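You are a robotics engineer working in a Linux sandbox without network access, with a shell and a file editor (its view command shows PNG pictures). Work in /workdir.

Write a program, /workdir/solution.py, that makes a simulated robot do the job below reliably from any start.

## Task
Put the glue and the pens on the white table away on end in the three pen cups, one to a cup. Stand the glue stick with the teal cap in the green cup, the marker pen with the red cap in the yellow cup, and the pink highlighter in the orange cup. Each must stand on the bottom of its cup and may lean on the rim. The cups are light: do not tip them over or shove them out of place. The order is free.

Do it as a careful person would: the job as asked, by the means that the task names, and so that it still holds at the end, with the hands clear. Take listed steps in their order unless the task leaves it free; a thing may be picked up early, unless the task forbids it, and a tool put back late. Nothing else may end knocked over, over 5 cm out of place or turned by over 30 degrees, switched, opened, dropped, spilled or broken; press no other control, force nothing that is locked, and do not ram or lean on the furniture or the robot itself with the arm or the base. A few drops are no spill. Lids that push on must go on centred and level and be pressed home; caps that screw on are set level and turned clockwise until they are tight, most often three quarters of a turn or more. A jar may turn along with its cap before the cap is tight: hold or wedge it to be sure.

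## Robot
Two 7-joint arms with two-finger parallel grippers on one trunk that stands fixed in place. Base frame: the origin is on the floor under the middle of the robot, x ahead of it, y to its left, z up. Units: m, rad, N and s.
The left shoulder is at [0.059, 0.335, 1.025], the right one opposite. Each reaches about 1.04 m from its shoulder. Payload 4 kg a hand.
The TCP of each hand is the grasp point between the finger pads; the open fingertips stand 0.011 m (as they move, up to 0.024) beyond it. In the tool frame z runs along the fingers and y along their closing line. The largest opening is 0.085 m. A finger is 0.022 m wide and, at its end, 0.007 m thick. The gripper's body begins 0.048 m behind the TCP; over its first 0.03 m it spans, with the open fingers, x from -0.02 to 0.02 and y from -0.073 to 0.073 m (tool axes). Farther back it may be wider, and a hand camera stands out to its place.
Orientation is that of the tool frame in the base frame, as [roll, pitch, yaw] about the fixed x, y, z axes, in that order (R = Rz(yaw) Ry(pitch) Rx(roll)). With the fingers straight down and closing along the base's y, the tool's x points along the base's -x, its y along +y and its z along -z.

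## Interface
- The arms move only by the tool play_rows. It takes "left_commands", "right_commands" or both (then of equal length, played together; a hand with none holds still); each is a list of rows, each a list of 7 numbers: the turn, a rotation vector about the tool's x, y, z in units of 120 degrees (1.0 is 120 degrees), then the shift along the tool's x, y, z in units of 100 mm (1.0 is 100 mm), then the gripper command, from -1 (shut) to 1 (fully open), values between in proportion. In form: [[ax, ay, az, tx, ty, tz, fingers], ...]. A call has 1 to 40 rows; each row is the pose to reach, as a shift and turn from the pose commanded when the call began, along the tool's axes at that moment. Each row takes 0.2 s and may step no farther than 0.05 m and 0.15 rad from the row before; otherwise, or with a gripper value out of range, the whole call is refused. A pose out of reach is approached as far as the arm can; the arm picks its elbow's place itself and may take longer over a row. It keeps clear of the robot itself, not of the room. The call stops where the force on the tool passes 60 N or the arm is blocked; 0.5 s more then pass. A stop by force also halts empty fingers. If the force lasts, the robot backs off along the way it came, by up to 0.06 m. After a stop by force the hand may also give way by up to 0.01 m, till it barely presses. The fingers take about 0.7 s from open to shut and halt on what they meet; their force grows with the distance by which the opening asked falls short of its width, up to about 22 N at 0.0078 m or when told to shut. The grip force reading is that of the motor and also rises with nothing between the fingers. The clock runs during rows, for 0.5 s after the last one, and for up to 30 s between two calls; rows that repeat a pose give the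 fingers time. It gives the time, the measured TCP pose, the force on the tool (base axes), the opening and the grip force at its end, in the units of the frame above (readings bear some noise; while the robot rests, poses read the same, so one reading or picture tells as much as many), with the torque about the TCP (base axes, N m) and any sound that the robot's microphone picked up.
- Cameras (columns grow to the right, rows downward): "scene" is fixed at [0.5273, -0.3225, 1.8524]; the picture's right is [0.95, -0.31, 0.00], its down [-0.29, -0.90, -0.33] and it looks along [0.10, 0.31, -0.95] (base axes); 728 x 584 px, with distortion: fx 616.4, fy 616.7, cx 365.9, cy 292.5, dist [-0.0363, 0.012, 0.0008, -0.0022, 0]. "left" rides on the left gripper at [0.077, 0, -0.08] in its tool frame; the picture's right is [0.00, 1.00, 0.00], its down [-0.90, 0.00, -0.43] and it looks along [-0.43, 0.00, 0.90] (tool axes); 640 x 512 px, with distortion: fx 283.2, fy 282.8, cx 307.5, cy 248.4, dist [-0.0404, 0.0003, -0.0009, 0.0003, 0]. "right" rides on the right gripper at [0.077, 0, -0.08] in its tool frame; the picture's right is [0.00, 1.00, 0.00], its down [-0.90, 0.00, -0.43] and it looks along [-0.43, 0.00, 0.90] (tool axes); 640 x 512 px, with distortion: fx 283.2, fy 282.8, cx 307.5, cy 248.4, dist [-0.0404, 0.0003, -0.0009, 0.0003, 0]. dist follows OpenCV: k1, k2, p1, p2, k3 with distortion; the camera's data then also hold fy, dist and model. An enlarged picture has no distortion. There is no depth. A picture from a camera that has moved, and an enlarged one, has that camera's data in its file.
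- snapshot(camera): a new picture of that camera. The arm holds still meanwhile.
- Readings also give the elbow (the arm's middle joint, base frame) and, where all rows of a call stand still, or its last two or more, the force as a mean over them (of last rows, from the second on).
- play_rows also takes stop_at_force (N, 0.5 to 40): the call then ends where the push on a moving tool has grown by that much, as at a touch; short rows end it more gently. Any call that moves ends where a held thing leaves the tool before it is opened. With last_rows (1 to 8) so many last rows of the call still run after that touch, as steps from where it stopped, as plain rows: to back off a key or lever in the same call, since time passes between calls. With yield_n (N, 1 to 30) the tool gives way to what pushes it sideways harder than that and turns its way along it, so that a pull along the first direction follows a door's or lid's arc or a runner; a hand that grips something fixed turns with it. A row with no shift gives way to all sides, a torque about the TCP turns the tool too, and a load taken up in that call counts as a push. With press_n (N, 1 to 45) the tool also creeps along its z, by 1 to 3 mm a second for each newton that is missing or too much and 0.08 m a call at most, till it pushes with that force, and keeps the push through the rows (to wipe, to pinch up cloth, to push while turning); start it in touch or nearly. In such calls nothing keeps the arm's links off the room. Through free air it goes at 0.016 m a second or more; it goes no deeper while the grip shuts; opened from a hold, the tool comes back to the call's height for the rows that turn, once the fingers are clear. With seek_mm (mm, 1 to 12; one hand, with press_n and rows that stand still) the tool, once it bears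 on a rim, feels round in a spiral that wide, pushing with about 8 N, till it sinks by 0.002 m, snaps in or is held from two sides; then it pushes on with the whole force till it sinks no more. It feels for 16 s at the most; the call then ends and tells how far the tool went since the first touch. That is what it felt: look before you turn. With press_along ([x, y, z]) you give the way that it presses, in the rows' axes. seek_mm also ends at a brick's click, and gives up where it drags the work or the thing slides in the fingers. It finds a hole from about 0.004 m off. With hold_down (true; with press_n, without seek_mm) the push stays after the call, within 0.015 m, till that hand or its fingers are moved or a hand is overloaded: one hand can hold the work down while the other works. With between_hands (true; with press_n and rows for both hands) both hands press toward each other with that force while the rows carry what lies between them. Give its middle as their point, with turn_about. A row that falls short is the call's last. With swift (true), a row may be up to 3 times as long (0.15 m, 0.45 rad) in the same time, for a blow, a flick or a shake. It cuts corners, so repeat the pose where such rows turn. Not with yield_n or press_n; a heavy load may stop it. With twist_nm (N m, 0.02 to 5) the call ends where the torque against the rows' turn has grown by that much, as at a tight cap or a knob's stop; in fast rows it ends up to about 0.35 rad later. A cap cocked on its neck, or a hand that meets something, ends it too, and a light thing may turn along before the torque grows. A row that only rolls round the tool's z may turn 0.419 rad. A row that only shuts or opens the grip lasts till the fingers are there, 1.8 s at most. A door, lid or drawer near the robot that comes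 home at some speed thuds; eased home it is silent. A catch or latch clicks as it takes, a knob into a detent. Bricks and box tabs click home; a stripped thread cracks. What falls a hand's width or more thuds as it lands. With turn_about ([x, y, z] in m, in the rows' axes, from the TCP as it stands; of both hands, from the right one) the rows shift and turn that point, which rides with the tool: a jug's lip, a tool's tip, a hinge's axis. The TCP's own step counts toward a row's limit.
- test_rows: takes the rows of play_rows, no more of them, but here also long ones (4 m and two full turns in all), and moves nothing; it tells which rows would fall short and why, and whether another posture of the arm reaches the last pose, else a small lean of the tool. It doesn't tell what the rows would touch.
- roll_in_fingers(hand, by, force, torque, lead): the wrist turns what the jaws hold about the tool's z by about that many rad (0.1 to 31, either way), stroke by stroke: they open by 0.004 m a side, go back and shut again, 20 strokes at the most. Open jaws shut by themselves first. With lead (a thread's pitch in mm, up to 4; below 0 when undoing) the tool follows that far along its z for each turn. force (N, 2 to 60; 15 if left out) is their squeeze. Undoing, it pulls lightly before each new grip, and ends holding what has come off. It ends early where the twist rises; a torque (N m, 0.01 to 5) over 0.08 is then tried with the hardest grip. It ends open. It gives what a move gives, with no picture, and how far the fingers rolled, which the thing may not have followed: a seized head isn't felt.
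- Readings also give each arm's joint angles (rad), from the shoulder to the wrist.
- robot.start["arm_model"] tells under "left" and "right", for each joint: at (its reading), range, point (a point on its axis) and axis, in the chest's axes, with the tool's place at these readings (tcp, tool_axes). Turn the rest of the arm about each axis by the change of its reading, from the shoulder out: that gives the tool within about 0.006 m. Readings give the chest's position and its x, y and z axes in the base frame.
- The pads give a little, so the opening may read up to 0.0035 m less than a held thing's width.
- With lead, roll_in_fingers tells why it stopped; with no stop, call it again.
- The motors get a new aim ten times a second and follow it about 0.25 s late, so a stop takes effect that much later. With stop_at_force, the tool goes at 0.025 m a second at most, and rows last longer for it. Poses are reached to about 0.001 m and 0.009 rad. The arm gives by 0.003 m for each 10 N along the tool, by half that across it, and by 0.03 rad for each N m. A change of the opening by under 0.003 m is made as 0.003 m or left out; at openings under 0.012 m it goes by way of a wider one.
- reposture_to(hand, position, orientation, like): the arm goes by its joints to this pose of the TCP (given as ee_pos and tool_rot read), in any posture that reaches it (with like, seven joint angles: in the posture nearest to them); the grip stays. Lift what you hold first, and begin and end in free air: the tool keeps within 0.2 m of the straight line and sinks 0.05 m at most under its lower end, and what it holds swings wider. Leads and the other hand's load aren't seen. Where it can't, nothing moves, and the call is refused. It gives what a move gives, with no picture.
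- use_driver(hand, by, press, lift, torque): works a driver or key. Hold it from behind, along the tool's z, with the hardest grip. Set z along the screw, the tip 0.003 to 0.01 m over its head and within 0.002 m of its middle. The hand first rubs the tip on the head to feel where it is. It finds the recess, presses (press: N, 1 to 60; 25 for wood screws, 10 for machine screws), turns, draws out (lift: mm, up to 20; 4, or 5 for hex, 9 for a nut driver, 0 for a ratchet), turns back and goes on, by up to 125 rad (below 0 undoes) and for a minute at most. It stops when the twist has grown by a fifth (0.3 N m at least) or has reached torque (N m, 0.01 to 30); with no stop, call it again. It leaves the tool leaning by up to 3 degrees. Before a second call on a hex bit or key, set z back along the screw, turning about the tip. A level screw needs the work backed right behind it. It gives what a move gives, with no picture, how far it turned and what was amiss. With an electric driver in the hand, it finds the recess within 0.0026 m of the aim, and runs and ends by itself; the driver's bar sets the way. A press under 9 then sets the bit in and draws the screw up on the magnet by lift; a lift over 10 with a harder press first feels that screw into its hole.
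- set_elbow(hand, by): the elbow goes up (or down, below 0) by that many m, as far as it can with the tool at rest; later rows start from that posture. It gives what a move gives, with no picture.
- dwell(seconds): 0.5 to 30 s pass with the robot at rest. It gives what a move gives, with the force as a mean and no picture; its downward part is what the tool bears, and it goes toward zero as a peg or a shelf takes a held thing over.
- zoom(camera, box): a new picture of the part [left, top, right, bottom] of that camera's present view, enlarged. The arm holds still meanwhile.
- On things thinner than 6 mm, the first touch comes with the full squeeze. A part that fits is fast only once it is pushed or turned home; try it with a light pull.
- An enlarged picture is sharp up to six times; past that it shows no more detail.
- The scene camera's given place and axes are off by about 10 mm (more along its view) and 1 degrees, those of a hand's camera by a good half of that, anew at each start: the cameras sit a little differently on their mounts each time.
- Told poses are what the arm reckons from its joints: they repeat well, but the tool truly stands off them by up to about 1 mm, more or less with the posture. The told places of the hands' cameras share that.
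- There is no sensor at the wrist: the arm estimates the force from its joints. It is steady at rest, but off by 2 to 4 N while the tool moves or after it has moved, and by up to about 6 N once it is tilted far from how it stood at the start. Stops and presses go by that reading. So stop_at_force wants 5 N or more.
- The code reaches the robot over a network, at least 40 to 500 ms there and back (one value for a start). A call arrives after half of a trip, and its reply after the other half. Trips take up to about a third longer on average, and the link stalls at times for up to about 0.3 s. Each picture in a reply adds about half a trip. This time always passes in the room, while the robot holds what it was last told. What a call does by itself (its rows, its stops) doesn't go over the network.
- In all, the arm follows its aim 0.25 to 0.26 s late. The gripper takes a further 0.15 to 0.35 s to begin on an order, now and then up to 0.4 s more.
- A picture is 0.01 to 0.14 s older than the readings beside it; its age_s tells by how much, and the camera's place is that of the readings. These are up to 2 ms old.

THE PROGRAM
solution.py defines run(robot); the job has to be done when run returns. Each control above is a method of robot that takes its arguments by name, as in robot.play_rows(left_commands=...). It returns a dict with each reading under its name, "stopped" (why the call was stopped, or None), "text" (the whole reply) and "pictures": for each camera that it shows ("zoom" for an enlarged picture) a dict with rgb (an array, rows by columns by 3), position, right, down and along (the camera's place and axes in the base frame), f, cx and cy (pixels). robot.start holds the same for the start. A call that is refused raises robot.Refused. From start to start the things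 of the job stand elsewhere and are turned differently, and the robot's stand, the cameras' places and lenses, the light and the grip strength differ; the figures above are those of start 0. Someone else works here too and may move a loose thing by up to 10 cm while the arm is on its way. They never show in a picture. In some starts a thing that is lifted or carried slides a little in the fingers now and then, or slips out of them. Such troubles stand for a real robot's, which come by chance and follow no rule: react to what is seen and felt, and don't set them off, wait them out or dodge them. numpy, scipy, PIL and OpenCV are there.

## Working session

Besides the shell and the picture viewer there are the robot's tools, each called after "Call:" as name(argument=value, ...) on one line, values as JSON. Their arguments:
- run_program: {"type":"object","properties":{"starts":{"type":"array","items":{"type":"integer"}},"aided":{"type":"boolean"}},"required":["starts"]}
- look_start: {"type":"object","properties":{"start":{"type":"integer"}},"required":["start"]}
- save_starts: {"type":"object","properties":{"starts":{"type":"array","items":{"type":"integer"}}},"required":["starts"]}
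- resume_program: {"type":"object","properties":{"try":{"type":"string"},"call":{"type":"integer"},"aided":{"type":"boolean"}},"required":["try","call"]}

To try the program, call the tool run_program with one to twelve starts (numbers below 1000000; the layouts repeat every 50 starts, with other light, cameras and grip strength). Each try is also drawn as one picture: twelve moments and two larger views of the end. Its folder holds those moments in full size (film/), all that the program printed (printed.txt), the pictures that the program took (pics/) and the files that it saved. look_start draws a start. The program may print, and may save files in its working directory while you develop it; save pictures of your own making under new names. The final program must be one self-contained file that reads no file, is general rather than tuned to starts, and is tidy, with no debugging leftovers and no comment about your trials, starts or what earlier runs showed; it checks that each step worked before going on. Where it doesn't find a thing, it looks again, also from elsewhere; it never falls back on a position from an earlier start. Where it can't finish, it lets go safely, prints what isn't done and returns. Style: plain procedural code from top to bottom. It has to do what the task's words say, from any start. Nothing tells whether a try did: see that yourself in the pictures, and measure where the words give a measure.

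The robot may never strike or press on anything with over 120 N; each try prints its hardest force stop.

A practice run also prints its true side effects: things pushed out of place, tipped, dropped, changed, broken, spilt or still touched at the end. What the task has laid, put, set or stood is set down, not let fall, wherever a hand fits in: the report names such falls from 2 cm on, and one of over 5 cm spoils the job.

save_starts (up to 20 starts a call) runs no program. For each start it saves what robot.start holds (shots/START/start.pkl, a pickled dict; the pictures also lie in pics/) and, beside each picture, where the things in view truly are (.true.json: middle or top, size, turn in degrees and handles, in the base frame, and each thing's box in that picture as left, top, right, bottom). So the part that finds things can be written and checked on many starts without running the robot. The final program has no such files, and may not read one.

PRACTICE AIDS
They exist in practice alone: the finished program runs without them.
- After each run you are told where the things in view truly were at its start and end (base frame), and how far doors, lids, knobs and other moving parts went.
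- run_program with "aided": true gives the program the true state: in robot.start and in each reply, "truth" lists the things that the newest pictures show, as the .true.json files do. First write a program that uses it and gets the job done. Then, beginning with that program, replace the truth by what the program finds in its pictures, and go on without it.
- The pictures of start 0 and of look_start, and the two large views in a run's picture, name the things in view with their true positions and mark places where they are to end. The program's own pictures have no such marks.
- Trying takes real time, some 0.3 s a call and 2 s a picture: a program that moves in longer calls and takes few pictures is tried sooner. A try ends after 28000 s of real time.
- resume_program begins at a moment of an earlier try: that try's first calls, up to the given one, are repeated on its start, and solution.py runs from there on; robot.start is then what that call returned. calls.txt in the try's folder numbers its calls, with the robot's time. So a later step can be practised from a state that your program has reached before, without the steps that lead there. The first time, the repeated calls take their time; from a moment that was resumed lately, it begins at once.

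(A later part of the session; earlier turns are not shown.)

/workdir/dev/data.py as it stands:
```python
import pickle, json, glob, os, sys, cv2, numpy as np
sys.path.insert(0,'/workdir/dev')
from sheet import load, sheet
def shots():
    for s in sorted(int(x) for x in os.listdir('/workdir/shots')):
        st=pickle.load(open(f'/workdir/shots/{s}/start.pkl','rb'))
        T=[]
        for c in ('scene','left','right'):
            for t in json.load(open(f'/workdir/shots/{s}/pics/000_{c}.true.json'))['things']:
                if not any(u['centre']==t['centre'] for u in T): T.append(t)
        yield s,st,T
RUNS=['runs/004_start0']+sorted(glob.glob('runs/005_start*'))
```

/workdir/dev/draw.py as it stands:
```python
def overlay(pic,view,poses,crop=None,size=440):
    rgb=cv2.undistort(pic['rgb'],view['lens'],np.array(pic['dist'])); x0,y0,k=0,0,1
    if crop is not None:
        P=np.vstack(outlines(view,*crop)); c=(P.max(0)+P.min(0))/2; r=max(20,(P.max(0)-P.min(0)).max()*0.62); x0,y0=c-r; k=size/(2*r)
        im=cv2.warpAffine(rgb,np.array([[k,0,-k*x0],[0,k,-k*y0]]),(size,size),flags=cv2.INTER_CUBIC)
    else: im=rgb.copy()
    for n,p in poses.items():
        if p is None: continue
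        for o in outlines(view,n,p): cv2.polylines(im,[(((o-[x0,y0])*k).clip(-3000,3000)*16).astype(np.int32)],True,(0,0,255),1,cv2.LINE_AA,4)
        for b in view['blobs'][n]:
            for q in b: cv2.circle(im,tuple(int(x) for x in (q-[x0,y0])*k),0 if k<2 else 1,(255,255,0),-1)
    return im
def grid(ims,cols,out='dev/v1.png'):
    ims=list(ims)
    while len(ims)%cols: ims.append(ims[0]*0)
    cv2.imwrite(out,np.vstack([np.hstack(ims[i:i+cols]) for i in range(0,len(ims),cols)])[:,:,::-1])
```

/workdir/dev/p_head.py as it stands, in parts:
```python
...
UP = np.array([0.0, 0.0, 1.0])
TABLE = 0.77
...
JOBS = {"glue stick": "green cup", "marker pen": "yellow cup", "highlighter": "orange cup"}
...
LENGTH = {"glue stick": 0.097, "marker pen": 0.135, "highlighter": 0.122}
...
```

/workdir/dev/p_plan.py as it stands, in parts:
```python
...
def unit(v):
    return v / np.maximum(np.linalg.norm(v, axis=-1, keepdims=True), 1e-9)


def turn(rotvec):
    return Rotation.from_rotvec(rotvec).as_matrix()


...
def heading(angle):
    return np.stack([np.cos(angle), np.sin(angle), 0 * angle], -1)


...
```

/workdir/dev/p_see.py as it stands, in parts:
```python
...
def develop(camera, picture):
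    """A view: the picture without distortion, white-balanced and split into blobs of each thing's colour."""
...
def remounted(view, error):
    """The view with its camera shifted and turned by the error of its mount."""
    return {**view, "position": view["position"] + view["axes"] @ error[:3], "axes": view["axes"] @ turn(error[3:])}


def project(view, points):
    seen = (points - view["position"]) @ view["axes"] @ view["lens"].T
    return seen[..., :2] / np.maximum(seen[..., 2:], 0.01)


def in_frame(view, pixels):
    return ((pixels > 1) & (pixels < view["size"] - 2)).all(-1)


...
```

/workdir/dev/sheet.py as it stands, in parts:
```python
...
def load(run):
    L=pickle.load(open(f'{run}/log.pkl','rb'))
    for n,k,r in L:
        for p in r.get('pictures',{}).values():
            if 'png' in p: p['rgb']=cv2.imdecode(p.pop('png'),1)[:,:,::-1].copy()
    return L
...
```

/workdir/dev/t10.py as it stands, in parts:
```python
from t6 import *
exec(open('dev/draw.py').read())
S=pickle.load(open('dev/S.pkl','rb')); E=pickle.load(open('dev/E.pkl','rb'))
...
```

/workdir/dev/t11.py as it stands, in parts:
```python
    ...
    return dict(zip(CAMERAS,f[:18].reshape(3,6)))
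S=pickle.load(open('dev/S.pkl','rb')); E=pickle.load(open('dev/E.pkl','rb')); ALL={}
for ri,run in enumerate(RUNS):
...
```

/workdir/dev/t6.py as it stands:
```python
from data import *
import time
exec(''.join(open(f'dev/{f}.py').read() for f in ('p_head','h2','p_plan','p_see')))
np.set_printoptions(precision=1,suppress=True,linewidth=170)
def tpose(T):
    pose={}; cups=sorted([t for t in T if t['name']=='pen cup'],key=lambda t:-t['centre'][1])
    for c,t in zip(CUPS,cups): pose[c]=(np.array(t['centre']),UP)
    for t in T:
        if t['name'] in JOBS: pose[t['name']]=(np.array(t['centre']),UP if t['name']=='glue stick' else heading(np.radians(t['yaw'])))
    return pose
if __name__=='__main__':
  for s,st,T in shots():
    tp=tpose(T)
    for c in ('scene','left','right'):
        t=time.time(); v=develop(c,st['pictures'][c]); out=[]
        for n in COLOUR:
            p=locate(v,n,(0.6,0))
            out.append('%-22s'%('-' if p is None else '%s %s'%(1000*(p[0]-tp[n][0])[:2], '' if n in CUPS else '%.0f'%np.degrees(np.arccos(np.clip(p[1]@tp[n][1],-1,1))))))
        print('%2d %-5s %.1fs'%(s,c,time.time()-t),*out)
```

```bash
cd /workdir && cat > dev/t12.py <<'EOF'
from t6 import *
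exec(open('dev/draw.py').read())
np.set_printoptions(precision=3,suppress=True,linewidth=170)
from scipy.stats import theilslopes
def front_edge(views):
    xs, ys = np.arange(0.4, 0.9, 0.002), np.arange(-0.5, 0.5, 0.02)
    grid = np.stack(np.broadcast_arrays(xs, ys[:, None], TABLE), -1)
    found = []
    for view in views:
        pixels = project(view, grid)
        inside = in_frame(view, pixels)
        column, row = np.round(np.where(inside[..., None], pixels, 0)).astype(int).transpose(2, 0, 1)
        white = np.where(inside, 2.0 * view["white"][row, column] - 1, 0)
        step = cv2.filter2D(white, -1, np.repeat([[-1.0, 1.0]], 20, 1))
        found += [(y, xs[s.argmax()]) for y, s in zip(ys, step) if s.max() > 36]
    slope, edge = theilslopes(*np.array(found).T[::-1], method="joint")[:2]
    return edge, slope, len(found), np.percentile(np.array(found)[:,1],[10,25,50,75,90])
E=pickle.load(open('dev/E.pkl','rb'))
for ri,run in enumerate(RUNS):
    L=load(run)
    first_scene=[i for i,(n,k,r) in enumerate(L) if 'scene' in r.get('pictures',{})][1]
    sv=[remounted(develop(c,p),E[ri,c]) for i,(n,k,r) in enumerate(L[:first_scene+1]) for c,p in r.get('pictures',{}).items()]
    print(run,'%.4f %.4f %d %s'%front_edge(sv),' scene %.4f %.4f %d %s'%front_edge(sv[-1:]))
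for s,st,T in shots():
    print(s,'%.4f %.4f %d %s'%front_edge([develop(c,p) for c,p in st['pictures'].items()]))
EOF
python dev/t12.py
```

```text
runs/004_start0 0.5780 0.0000 381 [0.56  0.57  0.578 0.58  0.706]  scene 0.5780 0.0000 47 [0.576 0.576 0.578 0.578 0.578]
runs/005_start1 0.6240 0.0000 338 [0.592 0.612 0.624 0.626 0.732]  scene 0.6200 0.0000 46 [0.609 0.618 0.62  0.624 0.624]
runs/005_start11 0.6708 0.0029 286 [0.61  0.658 0.67  0.676 0.678]  scene 0.6720 0.0000 43 [0.618 0.67  0.672 0.672 0.672]
runs/005_start16 0.6738 0.0063 307 [0.612 0.662 0.674 0.677 0.678]  scene 0.6748 0.0032 49 [0.672 0.674 0.674 0.676 0.676]
runs/005_start3 0.6220 0.0000 322 [0.55  0.606 0.622 0.628 0.75 ]  scene 0.6194 -0.0042 47 [0.55  0.554 0.62  0.62  0.622]
runs/005_start4 0.6741 0.0121 306 [0.614 0.66  0.678 0.678 0.78 ]  scene 0.6780 0.0000 44 [0.678 0.678 0.678 0.678 0.68 ]
runs/005_start5 0.5780 0.0000 328 [0.558 0.57  0.578 0.58  0.789]  scene 0.5780 0.0000 38 [0.576 0.576 0.578 0.578 0.776]
runs/005_start7 0.6280 0.0000 344 [0.59  0.614 0.628 0.63  0.741]  scene 0.6300 0.0000 49 [0.63  0.63  0.63  0.632 0.638]
runs/005_start8 0.6264 0.0059 327 [0.59  0.62  0.626 0.628 0.73 ]  scene 0.6260 0.0000 50 [0.626 0.626 0.626 0.628 0.628]
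0 0.5660 0.0000 121 [0.446 0.56  0.566 0.588 0.59 ]
1 0.6224 -0.0028 119 [0.583 0.614 0.622 0.642 0.662]
2 0.6186 -0.0063 124 [0.48  0.588 0.616 0.626 0.633]
3 0.5997 -0.0033 97 [0.506 0.566 0.6   0.612 0.808]
4 0.6640 0.0000 123 [0.533 0.652 0.664 0.71  0.778]
5 0.5660 0.0000 110 [0.444 0.554 0.566 0.568 0.808]
6 0.6087 0.0053 111 [0.5   0.592 0.608 0.616 0.62 ]
7 0.6153 0.0103 126 [0.506 0.606 0.614 0.64  0.649]
8 0.6297 0.0143 97 [0.497 0.608 0.626 0.632 0.651]
9 0.6050 0.0000 116 [0.492 0.604 0.605 0.61  0.725]
10 0.5592 0.0077 109 [0.484 0.556 0.56  0.56  0.626]
11 0.6540 0.0000 109 [0.537 0.638 0.654 0.698 0.772]
12 0.6386 -0.0143 124 [0.494 0.606 0.634 0.65  0.752]
13 0.5694 -0.0105 114 [0.476 0.556 0.568 0.596 0.735]
14 0.6180 0.0000 121 [0.502 0.612 0.618 0.63  0.766]
15 0.6620 0.0000 117 [0.522 0.644 0.662 0.694 0.703]
16 0.6860 0.0000 109 [0.53  0.64  0.686 0.688 0.69 ]
17 0.6096 -0.0037 95 [0.494 0.572 0.61  0.622 0.751]
18 0.6240 0.0000 106 [0.576 0.608 0.624 0.646 0.79 ]
19 0.6045 0.0071 112 [0.496 0.559 0.604 0.61  0.764]
```

```bash
cd /workdir && cat > dev/t13.py <<'EOF'
from t6 import *
exec(open('dev/draw.py').read())
np.set_printoptions(precision=1,suppress=True,linewidth=170)
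E=pickle.load(open('dev/E.pkl','rb'))
PAD=np.array([0,0,.015])
def held_pose(name,hold,end,pos,rot): return pos+rot@(hold[0]-hold[1]*LENGTH[name]/2), rot@hold[1]*end
def shifted(hold,f):
    sw=turn(np.array([0,f[3],0])); return PAD+sw@(hold[0]-PAD)+f[:3], sw@hold[1]
ims=[]
for ri,run in enumerate(RUNS):
    L=load(run); rd=L[0][2]; hold=None
    for i,(n,k,r) in enumerate(L):
        if 'left_ee_pos' in r: rd=r
        for c,p in r.get('pictures',{}).items():
            if c=='scene': continue
            w=rd[c+'_gripper_width']; pos=np.array(rd[c+'_ee_pos']); rot=Rotation.from_euler('xyz',rd[c+'_tool_rot']).as_matrix()
            if not .01<w<.027 or rd[c+'_grip_force']<10: hold=None; continue
            T=[t for t in r['truth'] if t['name'] in JOBS and np.linalg.norm(t['centre']-pos)<.08]
            if not T: continue
            t=T[0]; name=t['name']
            if hold is None:
                ax=UP if name=='glue stick' else heading(np.radians(t['yaw'])); end=np.sign((t['centre']-pos)@ax)
                d=rot.T@ax*end; d[1]=0; d=unit(d); ct=rot.T@(t['centre']-pos); ct[1]=0
                hold=(ct+d*LENGTH[name]/2,d)
            for tag,e in (('true',E[ri,c]),('off',E[ri,c]+[.001,-.001,.002,.002,0,0])):
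              v=remounted(develop(c,p),e)
              f,wi,sh=fit(v,name,lambda f:held_pose(name,shifted(hold,f),end,pos,rot),np.zeros(4),np.array([.004,.002,.004,.15]))
              h=shifted(hold,f); q=held_pose(name,h,end,pos,rot)
              print(run[-7:],i,name[:4],'z%.3f'%pos[2],'f',f[:3]*1000,'piv %.1f'%np.degrees(f[3]),'%.2f %.2f'%(wi,sh),'dfoot',(h[0]-hold[0])*1000,'cerr',rot.T@(q[0]-t['centre'])*1000,end=' | ' if tag=='true' else '\n') if tag=='true' else print('piv %.1f'%np.degrees(f[3]),(h[0]-hold[0])*1000)
EOF
python dev/t13.py
```

```text
_start0 22 glue z0.873 f [ 6.9 -0.6 -6.6] piv -5.8 1.00 0.86 dfoot [-1.7 -0.6 -8.5] cerr [ 3.1 -0.6 -7.4] | piv -5.7 [-1.3  0.4 -6.1]
_start0 25 glue z0.993 f [ 7.7 -0.9 -7. ] piv -5.6 1.00 0.86 dfoot [-0.7 -0.9 -8.9] cerr [ 3.7 -1.  -7.7] | piv -5.5 [-0.3  0.1 -6.4]
_start0 27 glue z0.993 f [ 7.3 -0.7 -6.7] piv -6.0 1.00 0.86 dfoot [-1.7 -0.7 -8.8] cerr [ 3.6  0.2 -8.2] | piv -5.9 [-1.3  0.3 -6.3]
_start0 30 glue z0.888 f [ 9.  -0.7 -9. ] piv -5.1 1.00 0.86 dfoot [  1.4  -0.7 -10.6] cerr [  5.7  -0.5 -10.2] | piv -5.0 [ 1.8  0.3 -8.2]
_start0 32 glue z0.877 f [ 9.3 -0.7 -9.9] piv -11.3 0.99 0.86 dfoot [ -7.2  -0.7 -14.5] cerr [  1.9  -0.  -12. ] | piv -11.2 [ -6.9   0.3 -12. ]
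_start0 68 high z0.797 f [ 1.2  0.7 -2.3] piv -1.5 1.00 1.00 dfoot [-0.8  0.7 -0.5] cerr [ 0.3  0.6 -1.6] | piv -1.5 [-0.5  1.7  1.8]
_start0 71 high z0.917 f [-0.5  0.6 -1. ] piv -0.3 1.00 1.00 dfoot [-0.9  0.6 -0.7] cerr [ 0.1  0.9 -0.5] | piv -0.2 [-0.5  1.6  1.6]
_start0 73 high z1.002 f [ 1.6 -0.5 -2.6] piv -2.1 0.97 1.00 dfoot [-1.3 -0.5 -0.1] cerr [ 0.8 -0.9 -1.9] | piv -2.1 [-1.   0.5  2.1]
_start0 76 high z0.897 f [ 6.  -0.  -4.3] piv -38.6 1.00 0.76 dfoot [-56.2  -0.   20.7] cerr [-19.4   0.2   2.4] | piv -37.9 [-55.8   0.9  24.2]
_start0 78 high z0.886 f [ 9.5  0.3 -8.1] piv -50.3 1.00 0.53 dfoot [-73.4   0.3  15.8] cerr [-24.1   0.7  -2.5] | piv -50.2 [-72.9   1.3  18.3]
_start1 22 glue z0.875 f [ 6.7 -0.1 -5.7] piv -5.0 1.00 0.82 dfoot [-0.7 -0.1 -8.7] cerr [ 3.2 -0.6 -7.1] | piv -4.9 [-0.4  0.9 -6.2]
_start1 25 glue z0.995 f [ 6.8 -0.4 -5.6] piv -4.5 1.00 0.86 dfoot [ 0.2 -0.4 -8.2] cerr [ 3.3 -0.1 -7.1] | piv -4.4 [ 0.6  0.6 -5.8]
_start1 27 glue z0.996 f [ 5.9 -0.5 -4.6] piv -4.3 1.00 0.86 dfoot [-0.4 -0.5 -7.1] cerr [ 3.4 -0.9 -7.1] | piv -4.2 [-0.   0.5 -4.6]
_start1 30 glue z0.892 f [ 8.  -0.2 -7.3] piv -3.9 1.00 0.86 dfoot [ 2.3 -0.2 -9.6] cerr [ 6.   0.  -9.1] | piv -3.8 [ 2.7  0.8 -7.1]
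_start1 32 glue z0.880 f [ 8.4 -0.4 -8. ] piv -8.4 0.99 0.91 dfoot [ -3.7  -0.4 -13.4] cerr [  3.3  -1.1 -11. ] | piv -8.2 [ -3.4   0.6 -10.9]
_start1 48 high z0.796 f [-0.1  0.1 -0.3] piv -0.2 0.87 1.00 dfoot [-0.4  0.1 -0. ] cerr [-0.2  0.6 -0.2] | piv -0.1 [0.  1.1 2.2]
_start1 51 high z0.917 f [-0.4 -0.3  0.8] piv -1.9 0.94 1.00 dfoot [-3.  -0.3  3. ] cerr [-0.5  0.2 -0.2] | piv -1.8 [-2.7  0.7  5.3]
_start1 53 high z1.000 f [0.1 0.2 2.3] piv -3.8 0.90 0.99 dfoot [-5.1  0.2  6.6] cerr [ 0.3 -1.  -0. ] | piv -3.7 [-4.7  1.2  8.8]
_start1 56 high z0.898 f [ 7.3 -1.1  0.1] piv -23.9 0.94 0.73 dfoot [-29.3  -1.1  20.6] cerr [-6.7 -0.8  3.1] | piv -10.0 [-12.   -0.2  15.5]
_start1 58 high z0.888 f [ 5.1 -1.4  1.6] piv -19.3 0.92 0.60 dfoot [-23.8  -1.4  19.4] cerr [-5.8 -1.7  3.4] | piv -26.2 [-31.5   0.   23.1]
start11 21 glue z0.875 f [ 6.7 -1.3 -5.9] piv -5.7 1.00 0.89 dfoot [-1.6 -1.3 -9.4] cerr [ 2.8 -0.5 -7.5] | piv -5.6 [-1.2 -0.3 -6.9]
start11 24 glue z0.996 f [ 6.7 -1.2 -5.7] piv -5.1 1.00 0.88 dfoot [-0.7 -1.2 -8.7] cerr [ 2.6 -0.8 -7.9] | piv -4.9 [-0.3 -0.2 -6.3]
start11 26 glue z0.994 f [ 8.2 -2.  -7.8] piv -5.8 1.00 0.93 dfoot [ -0.4  -2.  -11.4] cerr [  5.   -0.7 -10. ] | piv -5.7 [ 0.  -1.  -8.9]
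start11 29 glue z0.892 f [ 9.2 -1.1 -9.5] piv -5.8 0.98 0.89 dfoot [  0.7  -1.1 -13.1] cerr [  5.4  -0.6 -12. ] | piv -5.7 [  1.1  -0.1 -10.6]
start11 31 glue z0.880 f [ 8.7 -1.1 -9.3] piv -9.0 0.99 1.00 dfoot [ -4.3  -1.1 -15.1] cerr [  3.   -0.3 -12.1] | piv -8.9 [ -3.9  -0.1 -12.7]
start11 47 mark z0.798 f [ 0.3 -0.4 -0.2] piv -0.2 0.79 0.88 dfoot [ 0.1 -0.4  0. ] cerr [ 0.2  0.7 -0.1] | piv -0.1 [0.5 0.6 2.3]
start11 51 mark z0.917 f [ 0.1 -0.7  0.4] piv 0.1 0.87 0.90 dfoot [ 0.2 -0.7  0.3] cerr [ 0.1 -0.4  0.7] | piv 0.2 [0.6 0.3 2.5]
start11 53 mark z1.009 f [ 0.2  1.4 -0.4] piv -1.1 0.89 0.82 dfoot [-1.3  1.4  0.9] cerr [ 1.1 -0.1  0.8] | piv -1.0 [-0.9  2.4  3.1]
start11 56 mark z0.906 f [-0.5  1.3  0.2] piv -2.2 0.93 0.71 dfoot [-3.6  1.3  2.9] cerr [-0.7 -1.3  1.4] | piv -2.1 [-3.4  2.3  5.2]
start11 58 mark z0.893 f [-0.4  0.9  0.7] piv -6.3 0.86 0.71 dfoot [-9.9  0.9  8. ] cerr [-2.8 -0.6  3.8] | piv -4.6 [-7.1  1.9  8.1]
start11 73 high z0.797 f [ 0.2 -1.3 -1.8] piv -1.4 0.89 1.00 dfoot [-1.7 -1.3 -0.2] cerr [-0.6 -0.4 -1.3] | piv -1.3 [-1.3 -0.3  2. ]
start11 76 high z0.917 f [ 0.5 -0.6 -1.9] piv -1.4 1.00 1.00 dfoot [-1.4 -0.6 -0.3] cerr [-0.4 -0.6 -1.3] | piv -1.3 [-1.   0.4  1.9]
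start11 78 high z1.002 f [ 1.7 -1.5 -2.2] piv -1.9 0.98 0.99 dfoot [-1.  -1.5  0. ] cerr [ 1.1 -0.7 -1.8] | piv -2.3 [-0.8 -0.5  2.3]
start11 81 high z0.897 f [ 11.1  -0.6 -11.2] piv -43.8 1.00 0.82 dfoot [-60.   -0.6  13.3] cerr [-17.5  -0.   -5. ] | piv -43.7 [-59.6   0.4  15.6]
start11 83 high z0.885 f [ 10.5  -0.3 -11. ] piv -50.4 1.00 0.57 dfoot [-72.   -0.3  12.2] cerr [-23.1   0.2  -5.9] | piv -53.1 [-75.9   0.7  12.7]
start16 21 glue z0.875 f [ 6.1  0.3 -6.2] piv -5.3 1.00 0.94 dfoot [-1.6  0.3 -9.3] cerr [ 2.5 -0.4 -7.6] | piv -5.2 [-1.2  1.3 -6.8]
start16 24 glue z0.996 f [ 6.5  0.4 -6.4] piv -4.8 1.00 0.91 dfoot [-0.4  0.4 -9.2] cerr [ 3.1 -0.4 -8.3] | piv -4.6 [-0.   1.4 -6.7]
start16 26 glue z0.995 f [ 6.3  0.  -6.4] piv -3.9 1.00 0.88 dfoot [ 0.5  0.  -8.6] cerr [ 3.   0.2 -7.3] | piv -3.8 [ 0.9  1.  -6.2]
start16 29 glue z0.893 f [ 8.  -0.1 -8.1] piv -5.8 1.00 1.00 dfoot [ -0.5  -0.1 -11.6] cerr [  4.2  -0.8 -10.5] | piv -2.7 [ 3.6  0.9 -6.6]
start16 31 glue z0.879 f [ 7.7  0.1 -8.5] piv -6.1 1.00 0.99 dfoot [ -1.2   0.1 -12.2] cerr [ 3.9 -0.3 -9.9] | piv -6.0 [-0.8  1.1 -9.7]
start16 46 mark z0.797 f [-7.4 -1.3  4.7] piv 5.8 1.00 0.86 dfoot [ 0.7 -1.3 -3.1] cerr [-3.9 -1.8  2. ] | piv 6.0 [ 1.1 -0.3 -0.8]
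start16 49 mark z0.916 f [-6.9 -1.3  4.4] piv 6.1 0.98 0.85 dfoot [ 1.5 -1.3 -3.7] cerr [-3.7 -1.8  2.3] | piv 6.3 [ 1.9 -0.3 -1.5]
start16 51 mark z1.010 f [-5.4 -0.1  3.7] piv 4.7 1.00 0.86 dfoot [ 1.1 -0.1 -2.4] cerr [-3.  -0.5  2.2] | piv 4.8 [ 1.5  0.8 -0.2]
start16 54 mark z0.906 f [-0.8  0.4  0.9] piv 1.7 1.00 0.34 dfoot [ 1.7  0.4 -1.3] cerr [-0.4  0.1  0.9] | piv 1.8 [2.1 1.4 0.9]
start16 56 mark z0.894 f [-1.3  0.4  0.9] piv 1.3 1.00 0.34 dfoot [ 0.6  0.4 -0.8] cerr [-1.5 -0.3  1.5] | piv 1.4 [1.  1.4 1.4]
start16 71 high z0.795 f [-0.5  0.1  0. ] piv -0.1 0.90 1.00 dfoot [-0.6  0.1  0.1] cerr [-0.5 -0.1  0.1] | piv 0.0 [-0.2  1.1  2.4]
start16 74 high z0.916 f [ 3.7 -0.6 -0.2] piv -23.9 1.00 1.00 dfoot [-34.9  -0.6  22.1] cerr [ 0.6 -0.8 -0.9] | piv -23.9 [-34.4   0.4  24.3]
start16 76 high z1.002 f [ 8.8 -0.7 -5.7] piv -26.7 0.94 1.00 dfoot [-34.7  -0.7  18. ] cerr [ 3.5  0.1 -6. ] | piv -26.5 [-34.3   0.3  20.6]
start16 79 high z0.897 f [ 4.1 -0.8 -4.2] piv -48.7 0.94 0.79 dfoot [-80.3  -0.8  22.7] cerr [-18.4  -0.3  -4.7] | piv -25.8 [-38.8  -0.   22.3]
start16 81 high z0.885 f [-4.5 -0.5  3.8] piv -1.0 1.00 0.31 dfoot [-5.9 -0.5  5. ] cerr [ 9.9 -0.2 -5.4] | piv -0.9 [-5.6  0.5  7.4]
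_start3 22 glue z0.875 f [ 5.8  0.5 -5.1] piv -4.5 1.00 0.78 dfoot [-0.8  0.5 -7.7] cerr [ 2.7  0.9 -6.3] | piv -9.0 [-6.7  1.5 -8.9]
_start3 25 glue z0.996 f [ 6.8  0.  -5.4] piv -4.6 1.00 0.80 dfoot [ 0.1  0.  -8.1] cerr [ 3.5  0.2 -7.1] | piv -9.1 [-5.5  1.1 -9.5]
_start3 27 glue z0.996 f [ 7.3  0.3 -6.6] piv -4.6 1.00 0.86 dfoot [ 0.6  0.3 -9.2] cerr [ 3.6  0.3 -7.7] | piv -4.4 [ 1.   1.3 -6.8]
_start3 30 glue z0.892 f [ 7.6  0.3 -6.8] piv -2.9 1.00 0.85 dfoot [ 3.3  0.3 -8.4] cerr [ 6.   0.6 -7.1] | piv -2.8 [ 3.7  1.3 -5.9]
_start3 32 glue z0.879 f [ 8.1  0.  -7.6] piv -6.9 0.99 0.85 dfoot [ -2.    0.  -11.9] cerr [ 3.6  0.7 -9.5] | piv -6.8 [-1.6  1.  -9.4]
_start3 47 mark z0.797 f [-6.  -0.8  3.8] piv 5.1 1.00 0.86 dfoot [ 1.  -0.8 -2.9] cerr [-3.  -1.9  1.5] | piv -3.0 [0.7 0.2 1.2]
_start3 50 mark z0.918 f [-5.9 -0.5  3.9] piv 5.0 1.00 0.86 dfoot [ 1.  -0.5 -2.7] cerr [-3.2 -2.1  2. ] | piv 5.2 [ 1.4  0.5 -0.5]
_start3 52 mark z1.011 f [ 1.6 -0.6  1.2] piv -3.9 1.00 0.87 dfoot [-4.1 -0.6  5.9] cerr [-1.3 -0.8  0.4] | piv -3.8 [-3.7  0.4  8.2]
_start3 55 mark z0.904 f [-0.3 -1.2  0.8] piv 3.0 1.00 0.34 dfoot [ 4.  -1.2 -3.1] cerr [ 2.6 -0.8 -2.4] | piv 3.1 [ 4.4 -0.2 -0.9]
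_start3 57 mark z0.896 f [ 0.2 -0.7  0.6] piv 2.7 1.00 0.35 dfoot [ 4.  -0.7 -2.9] cerr [ 2.4 -1.1 -2.4] | piv 2.8 [ 4.4  0.3 -0.7]
_start3 81 high z0.798 f [ 0.5 -0.3 -0.2] piv -0.5 0.96 1.00 dfoot [-0.  -0.3  0.4] cerr [ 0.2 -1.2  0. ] | piv -0.4 [0.3 0.7 2.6]
_start3 84 high z0.918 f [-0.7 -0.1  0.6] piv 0.4 0.98 1.00 dfoot [-0.2 -0.1 -0. ] cerr [-1.  -1.   0.4] | piv 0.5 [0.2 0.9 2.2]
_start3 98 high z0.795 f [ 6.  -1.4 -7.8] piv -3.7 0.95 0.81 dfoot [ 0.2 -1.4 -4.7] cerr [ 3.5 -1.4 -6.9] | piv -3.5 [ 0.6 -0.4 -2.2]
_start3 101 high z0.916 f [-0.6 -0.8  2. ] piv 1.0 0.96 1.00 dfoot [ 0.9 -0.8  1. ] cerr [-0.2 -1.1  1.5] | piv 1.1 [1.3 0.2 3.3]
_start3 103 high z1.002 f [-1.2 -1.1  3.1] piv -1.3 0.97 1.00 dfoot [-3.2 -1.1  4.3] cerr [-1.9  0.7  1.9] | piv -1.2 [-2.8 -0.   6.6]
_start3 106 high z0.899 f [ 0.1 -1.1  0.7] piv -1.1 0.92 0.64 dfoot [-1.5 -1.1  1.7] cerr [-0.4  0.4 -0.3] | piv -0.9 [-1.  -0.1  3.8]
_start3 108 high z0.889 f [-0.4 -0.4  1.2] piv 0.6 0.85 0.53 dfoot [ 0.4 -0.4  0.7] cerr [-0.5  1.2 -0.6] | piv 0.7 [0.9 0.6 3. ]
_start4 21 glue z0.874 f [ 6.7 -0.2 -6. ] piv -5.7 1.00 0.97 dfoot [-2.  -0.2 -7.9] cerr [ 2.7 -0.  -6.8] | piv -6.3 [-2.5  0.8 -5.9]
_start4 24 glue z0.995 f [ 7.  -0.4 -5.8] piv -6.2 1.00 0.97 dfoot [-2.4 -0.4 -7.9] cerr [ 2.2 -0.3 -7.9] | piv -6.1 [-2.   0.6 -5.5]
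_start4 26 glue z0.995 f [ 6.2  0.  -5.1] piv -5.9 1.00 0.98 dfoot [-2.7  0.  -7. ] cerr [ 2.  -0.3 -6.5] | piv -5.7 [-2.3  1.  -4.6]
_start4 29 glue z0.891 f [ 6.4 -0.5 -6. ] piv -3.4 1.00 0.86 dfoot [ 1.2 -0.5 -7. ] cerr [ 4.  -1.3 -6.5] | piv -3.3 [ 1.6  0.5 -4.6]
_start4 31 glue z0.878 f [ 7.1 -0.5 -6.4] piv -10.0 0.98 0.86 dfoot [ -7.9  -0.5 -10.2] cerr [ 0.2 -0.3 -8.3] | piv -9.9 [-7.5  0.5 -7.8]
_start4 46 mark z0.798 f [ 0.1  1.  -0.5] piv -0.2 0.97 0.86 dfoot [-0.1  1.  -0.1] cerr [ 0.1  1.6 -0.4] | piv -0.1 [0.3 2.  2.1]
_start4 49 mark z0.919 f [ 0.5  1.4 -0.4] piv -0.1 0.99 0.91 dfoot [ 0.4  1.4 -0.3] cerr [-0.1  1.6 -0.2] | piv 0.0 [0.8 2.4 1.9]
_start4 51 mark z1.006 f [0.8 1.6 0.7] piv 0.9 0.96 0.85 dfoot [ 1.6  1.6 -0.8] cerr [ 0.7  1.6 -0.1] | piv 1.0 [1.9 2.6 1.4]
_start4 54 mark z0.901 f [ 1.8  0.6 -1.8] piv 4.0 0.95 0.64 dfoot [ 5.1  0.6 -8.7] cerr [ 3.5  1.3 -4.3] | piv 4.3 [ 5.5  1.6 -6.8]
_start4 56 mark z0.889 f [ 0.9  0.7 -2.1] piv 5.1 0.97 0.64 dfoot [  5.1   0.7 -10.9] cerr [ 3.4  0.4 -4.9] | piv 5.4 [ 5.5  1.7 -9. ]
_start4 71 high z0.796 f [ 0.1 -0.  -0.1] piv -0.6 1.00 1.00 dfoot [-0.8 -0.   0.7] cerr [-0.3  0.1  0.2] | piv -0.6 [-0.4  1.   2.9]
_start4 86 high z0.797 f [ 1.   1.2 -0.2] piv -0.3 0.96 1.00 dfoot [0.6 1.2 0.2] cerr [ 0.9  0.1 -0.1] | piv -0.2 [1.  2.2 2.4]
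_start4 89 high z0.916 f [ 1.   2.  -0.3] piv -0.2 0.99 0.98 dfoot [ 0.7  2.  -0.1] cerr [-0.2  0.6  0.7] | piv -0.1 [1.1 3.  2.2]
_start4 91 high z1.003 f [-4.   1.8  4.2] piv 5.5 0.88 1.00 dfoot [ 3.1  1.8 -2.4] cerr [-1.   1.2  2.3] | piv 0.2 [2.4 2.3 2. ]
_start4 94 high z0.897 f [4.1 1.6 1.3] piv -15.3 0.90 0.71 dfoot [-18.6   1.6  15.9] cerr [-6.5  0.5  6.5] | piv -14.1 [-16.8   2.6  17.4]
_start4 96 high z0.886 f [12.   0.8 -3.1] piv -29.9 1.00 0.56 dfoot [-35.2   0.8  19.4] cerr [-8.2  0.4  3.3] | piv -30.2 [-35.3   1.8  21.7]
_start5 21 glue z0.875 f [ 4.8 -0.2 -6.1] piv -3.3 1.00 1.00 dfoot [-0.2 -0.2 -4.5] cerr [ 2.5 -0.4 -5.4] | piv -1.0 [ 2.7  0.7 -2.7]
_start5 24 glue z0.995 f [ 4.7 -0.4 -5.6] piv -3.6 1.00 1.00 dfoot [-0.7 -0.4 -3.9] cerr [ 1.8 -0.1 -4.8] | piv -3.5 [-0.3  0.6 -1.5]
_start5 26 glue z0.996 f [ 3.5 -0.  -3.8] piv -3.1 0.99 1.00 dfoot [-1.2 -0.  -2.3] cerr [ 1.5  0.2 -3.3] | piv -3.0 [-0.8  1.  -0. ]
_start5 29 glue z0.892 f [ 5.7  0.2 -3.8] piv -9.9 1.00 0.86 dfoot [-9.4  0.2  0.1] cerr [-0.4 -0.  -2.9] | piv -9.8 [-9.   1.2  2.4]
_start5 31 glue z0.879 f [ 7.9  0.1 -5.2] piv -31.4 1.00 0.72 dfoot [-40.9   0.1  -2.2] cerr [-14.4   0.2  -4. ] | piv -31.3 [-40.5   1.1   0.2]
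_start5 46 mark z0.797 f [-9.1 -0.8  7.2] piv 8.6 0.97 0.86 dfoot [ 2.4 -0.8 -4.6] cerr [-4.2 -1.1  3.2] | piv 8.8 [ 2.8  0.2 -2.4]
_start5 49 mark z0.917 f [-1.1 -0.1  1. ] piv 2.1 1.00 0.89 dfoot [ 1.9 -0.1 -1.7] cerr [ 0.2  0.  -0.1] | piv -2.8 [2.  0.8 1.4]
_start5 51 mark z1.009 f [-8.3 -0.8  6. ] piv 6.7 1.00 0.85 dfoot [ 0.7 -0.8 -2.9] cerr [-5.8 -1.   2.4] | piv 6.9 [ 1.1  0.2 -0.8]
_start5 54 mark z0.906 f [-0.6  0.4 -0.3] piv 4.2 1.00 0.34 dfoot [ 5.2  0.4 -5.7] cerr [ 1.1  0.2 -2.6] | piv 4.3 [ 5.6  1.4 -3.5]
_start5 56 mark z0.894 f [-0.5  0.5 -0.7] piv 2.7 1.00 0.34 dfoot [ 3.3  0.5 -4.1] cerr [ 0.  -0.5 -1.2] | piv 2.8 [ 3.7  1.5 -1.9]
_start5 71 high z0.797 f [0.2 0.6 0.8] piv -1.1 0.95 1.00 dfoot [-1.3  0.6  2.1] cerr [-0.4 -0.   1.3] | piv 0.2 [-0.5  1.6  1. ]
_start5 74 high z0.916 f [-1.3  0.5  2.5] piv -0.2 1.00 1.00 dfoot [-1.6  0.5  2.8] cerr [-1.1  0.2  1.6] | piv -0.1 [-1.2  1.5  5. ]
_start5 76 high z1.003 f [-4.2  1.6  6.7] piv 4.6 0.91 1.00 dfoot [1.7 1.6 1.1] cerr [-2.5 -0.1  2.1] | piv 4.7 [2.  2.6 3.4]
_start5 79 high z0.897 f [0.2 0.7 1.5] piv 3.7 0.98 0.59 dfoot [ 5.   0.7 -2.9] cerr [ 2.2 -0.8 -1.3] | piv 3.8 [ 5.4  1.7 -0.7]
_start5 81 high z0.886 f [10.9  0.8 -2.5] piv -44.3 1.00 0.71 dfoot [-61.4   0.8  22.5] cerr [-19.1   0.1   3.6] | piv -44.2 [-61.    1.8  24.8]
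_start7 21 glue z0.875 f [ 6.5  0.5 -6.5] piv -6.5 1.00 0.80 dfoot [-3.3  0.5 -8.7] cerr [ 2.   0.6 -7.4] | piv -6.4 [-2.9  1.5 -6.3]
_start7 24 glue z0.995 f [ 5.1  0.4 -6.1] piv -4.1 1.00 0.86 dfoot [-1.3  0.4 -7.3] cerr [ 2.2  1.1 -6.5] | piv -4.0 [-0.9  1.4 -4.9]
_start7 26 glue z0.995 f [ 3.9  0.4 -4.9] piv -3.5 1.00 0.80 dfoot [-1.4  0.4 -5.9] cerr [ 1.8  0.4 -5.3] | piv -3.4 [-1.   1.4 -3.5]
_start7 29 glue z0.891 f [ 5.6  0.5 -6.4] piv -4.2 1.00 0.79 dfoot [-0.9  0.5 -7.7] cerr [ 2.9 -0.  -6.7] | piv -4.1 [-0.5  1.5 -5.2]
_start7 31 glue z0.878 f [ 5.4  0.  -6.8] piv -9.7 1.00 0.80 dfoot [ -9.2   0.  -10.4] cerr [-1.2  0.7 -8. ] | piv -9.6 [-8.8  1.  -8. ]
_start7 56 mark z0.798 f [-4.7  0.8  3.7] piv 2.8 0.93 0.87 dfoot [-0.7  0.8  0.1] cerr [-3.   0.   2.5] | piv -0.7 [-0.6  1.8  3. ]
_start7 59 mark z0.916 f [-2.9  1.1  2.5] piv 1.5 0.95 0.87 dfoot [-0.7  1.1  0.5] cerr [-1.8 -0.2  2.7] | piv 1.6 [-0.3  2.1  2.8]
_start7 61 mark z1.010 f [-3.   0.7  4.2] piv 2.4 1.00 0.86 dfoot [0.4 0.7 1.1] cerr [-2.3  0.4  3.5] | piv 2.7 [0.8 1.7 3.3]
_start7 64 mark z0.906 f [-0.9 -0.6  1. ] piv 4.7 1.00 0.33 dfoot [ 5.6 -0.6 -5.2] cerr [ 1.8 -0.4 -0.5] | piv 4.8 [ 6.1  0.4 -2.9]
_start7 66 mark z0.893 f [-0.7  0.   0.7] piv 4.6 1.00 0.33 dfoot [ 5.7  0.  -5.4] cerr [ 1.7 -0.8 -0.4] | piv 4.7 [ 6.2  1.  -3.2]
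_start7 81 high z0.797 f [-0.1  1.4  0.5] piv -0.0 0.94 1.00 dfoot [-0.2  1.4  0.5] cerr [-0.1  0.1  0.5] | piv 0.0 [0.2 2.4 2.8]
_start7 96 high z0.797 f [ 1.2  0.4 -1.5] piv -1.7 0.96 1.00 dfoot [-1.1  0.4  0.4] cerr [ 0.2 -0.2 -0.8] | piv -1.6 [-0.6  1.4  2.6]
_start7 111 high z0.798 f [ 0.5 -0.5 -1.3] piv -1.2 0.99 1.00 dfoot [-1.2 -0.5  0.1] cerr [-0.2  0.  -0.8] | piv -1.2 [-0.8  0.5  2.4]
_start7 126 high z0.797 f [ 0.2  0.7 -0.9] piv -1.0 0.96 1.00 dfoot [-1.2  0.7  0.3] cerr [-0.4 -0.1 -0.5] | piv -1.0 [-0.8  1.7  2.5]
_start7 129 high z0.917 f [-1.4  0.9  1.9] piv 0.5 0.97 1.00 dfoot [-0.7  0.9  1.3] cerr [-1.   0.3  1.1] | piv 0.6 [-0.3  1.9  3.6]
_start7 131 high z1.002 f [-0.3  1.5  1.3] piv 0.2 0.95 0.99 dfoot [0.  1.5 1.1] cerr [0.1 0.5 1.4] | piv 0.4 [0.4 2.5 3.3]
_start7 134 high z0.897 f [ 7.7  0.9 -1.6] piv -27.1 0.97 0.74 dfoot [-34.5   0.9  20.1] cerr [-9.9  0.4  5.3] | piv -27.1 [-34.2   1.8  22.4]
_start7 136 high z0.886 f [ 6.9  0.7 -0.5] piv -26.9 0.96 0.62 dfoot [-35.    0.7  21.1] cerr [-10.5  -0.1   6. ] | piv -1.5 [-2.5  1.8  6.2]
_start8 21 glue z0.875 f [ 4.6  0.2 -4.1] piv -3.4 0.99 0.84 dfoot [-0.5  0.2 -6.1] cerr [ 2.2  0.4 -5. ] | piv -3.3 [-0.1  1.2 -3.6]
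```

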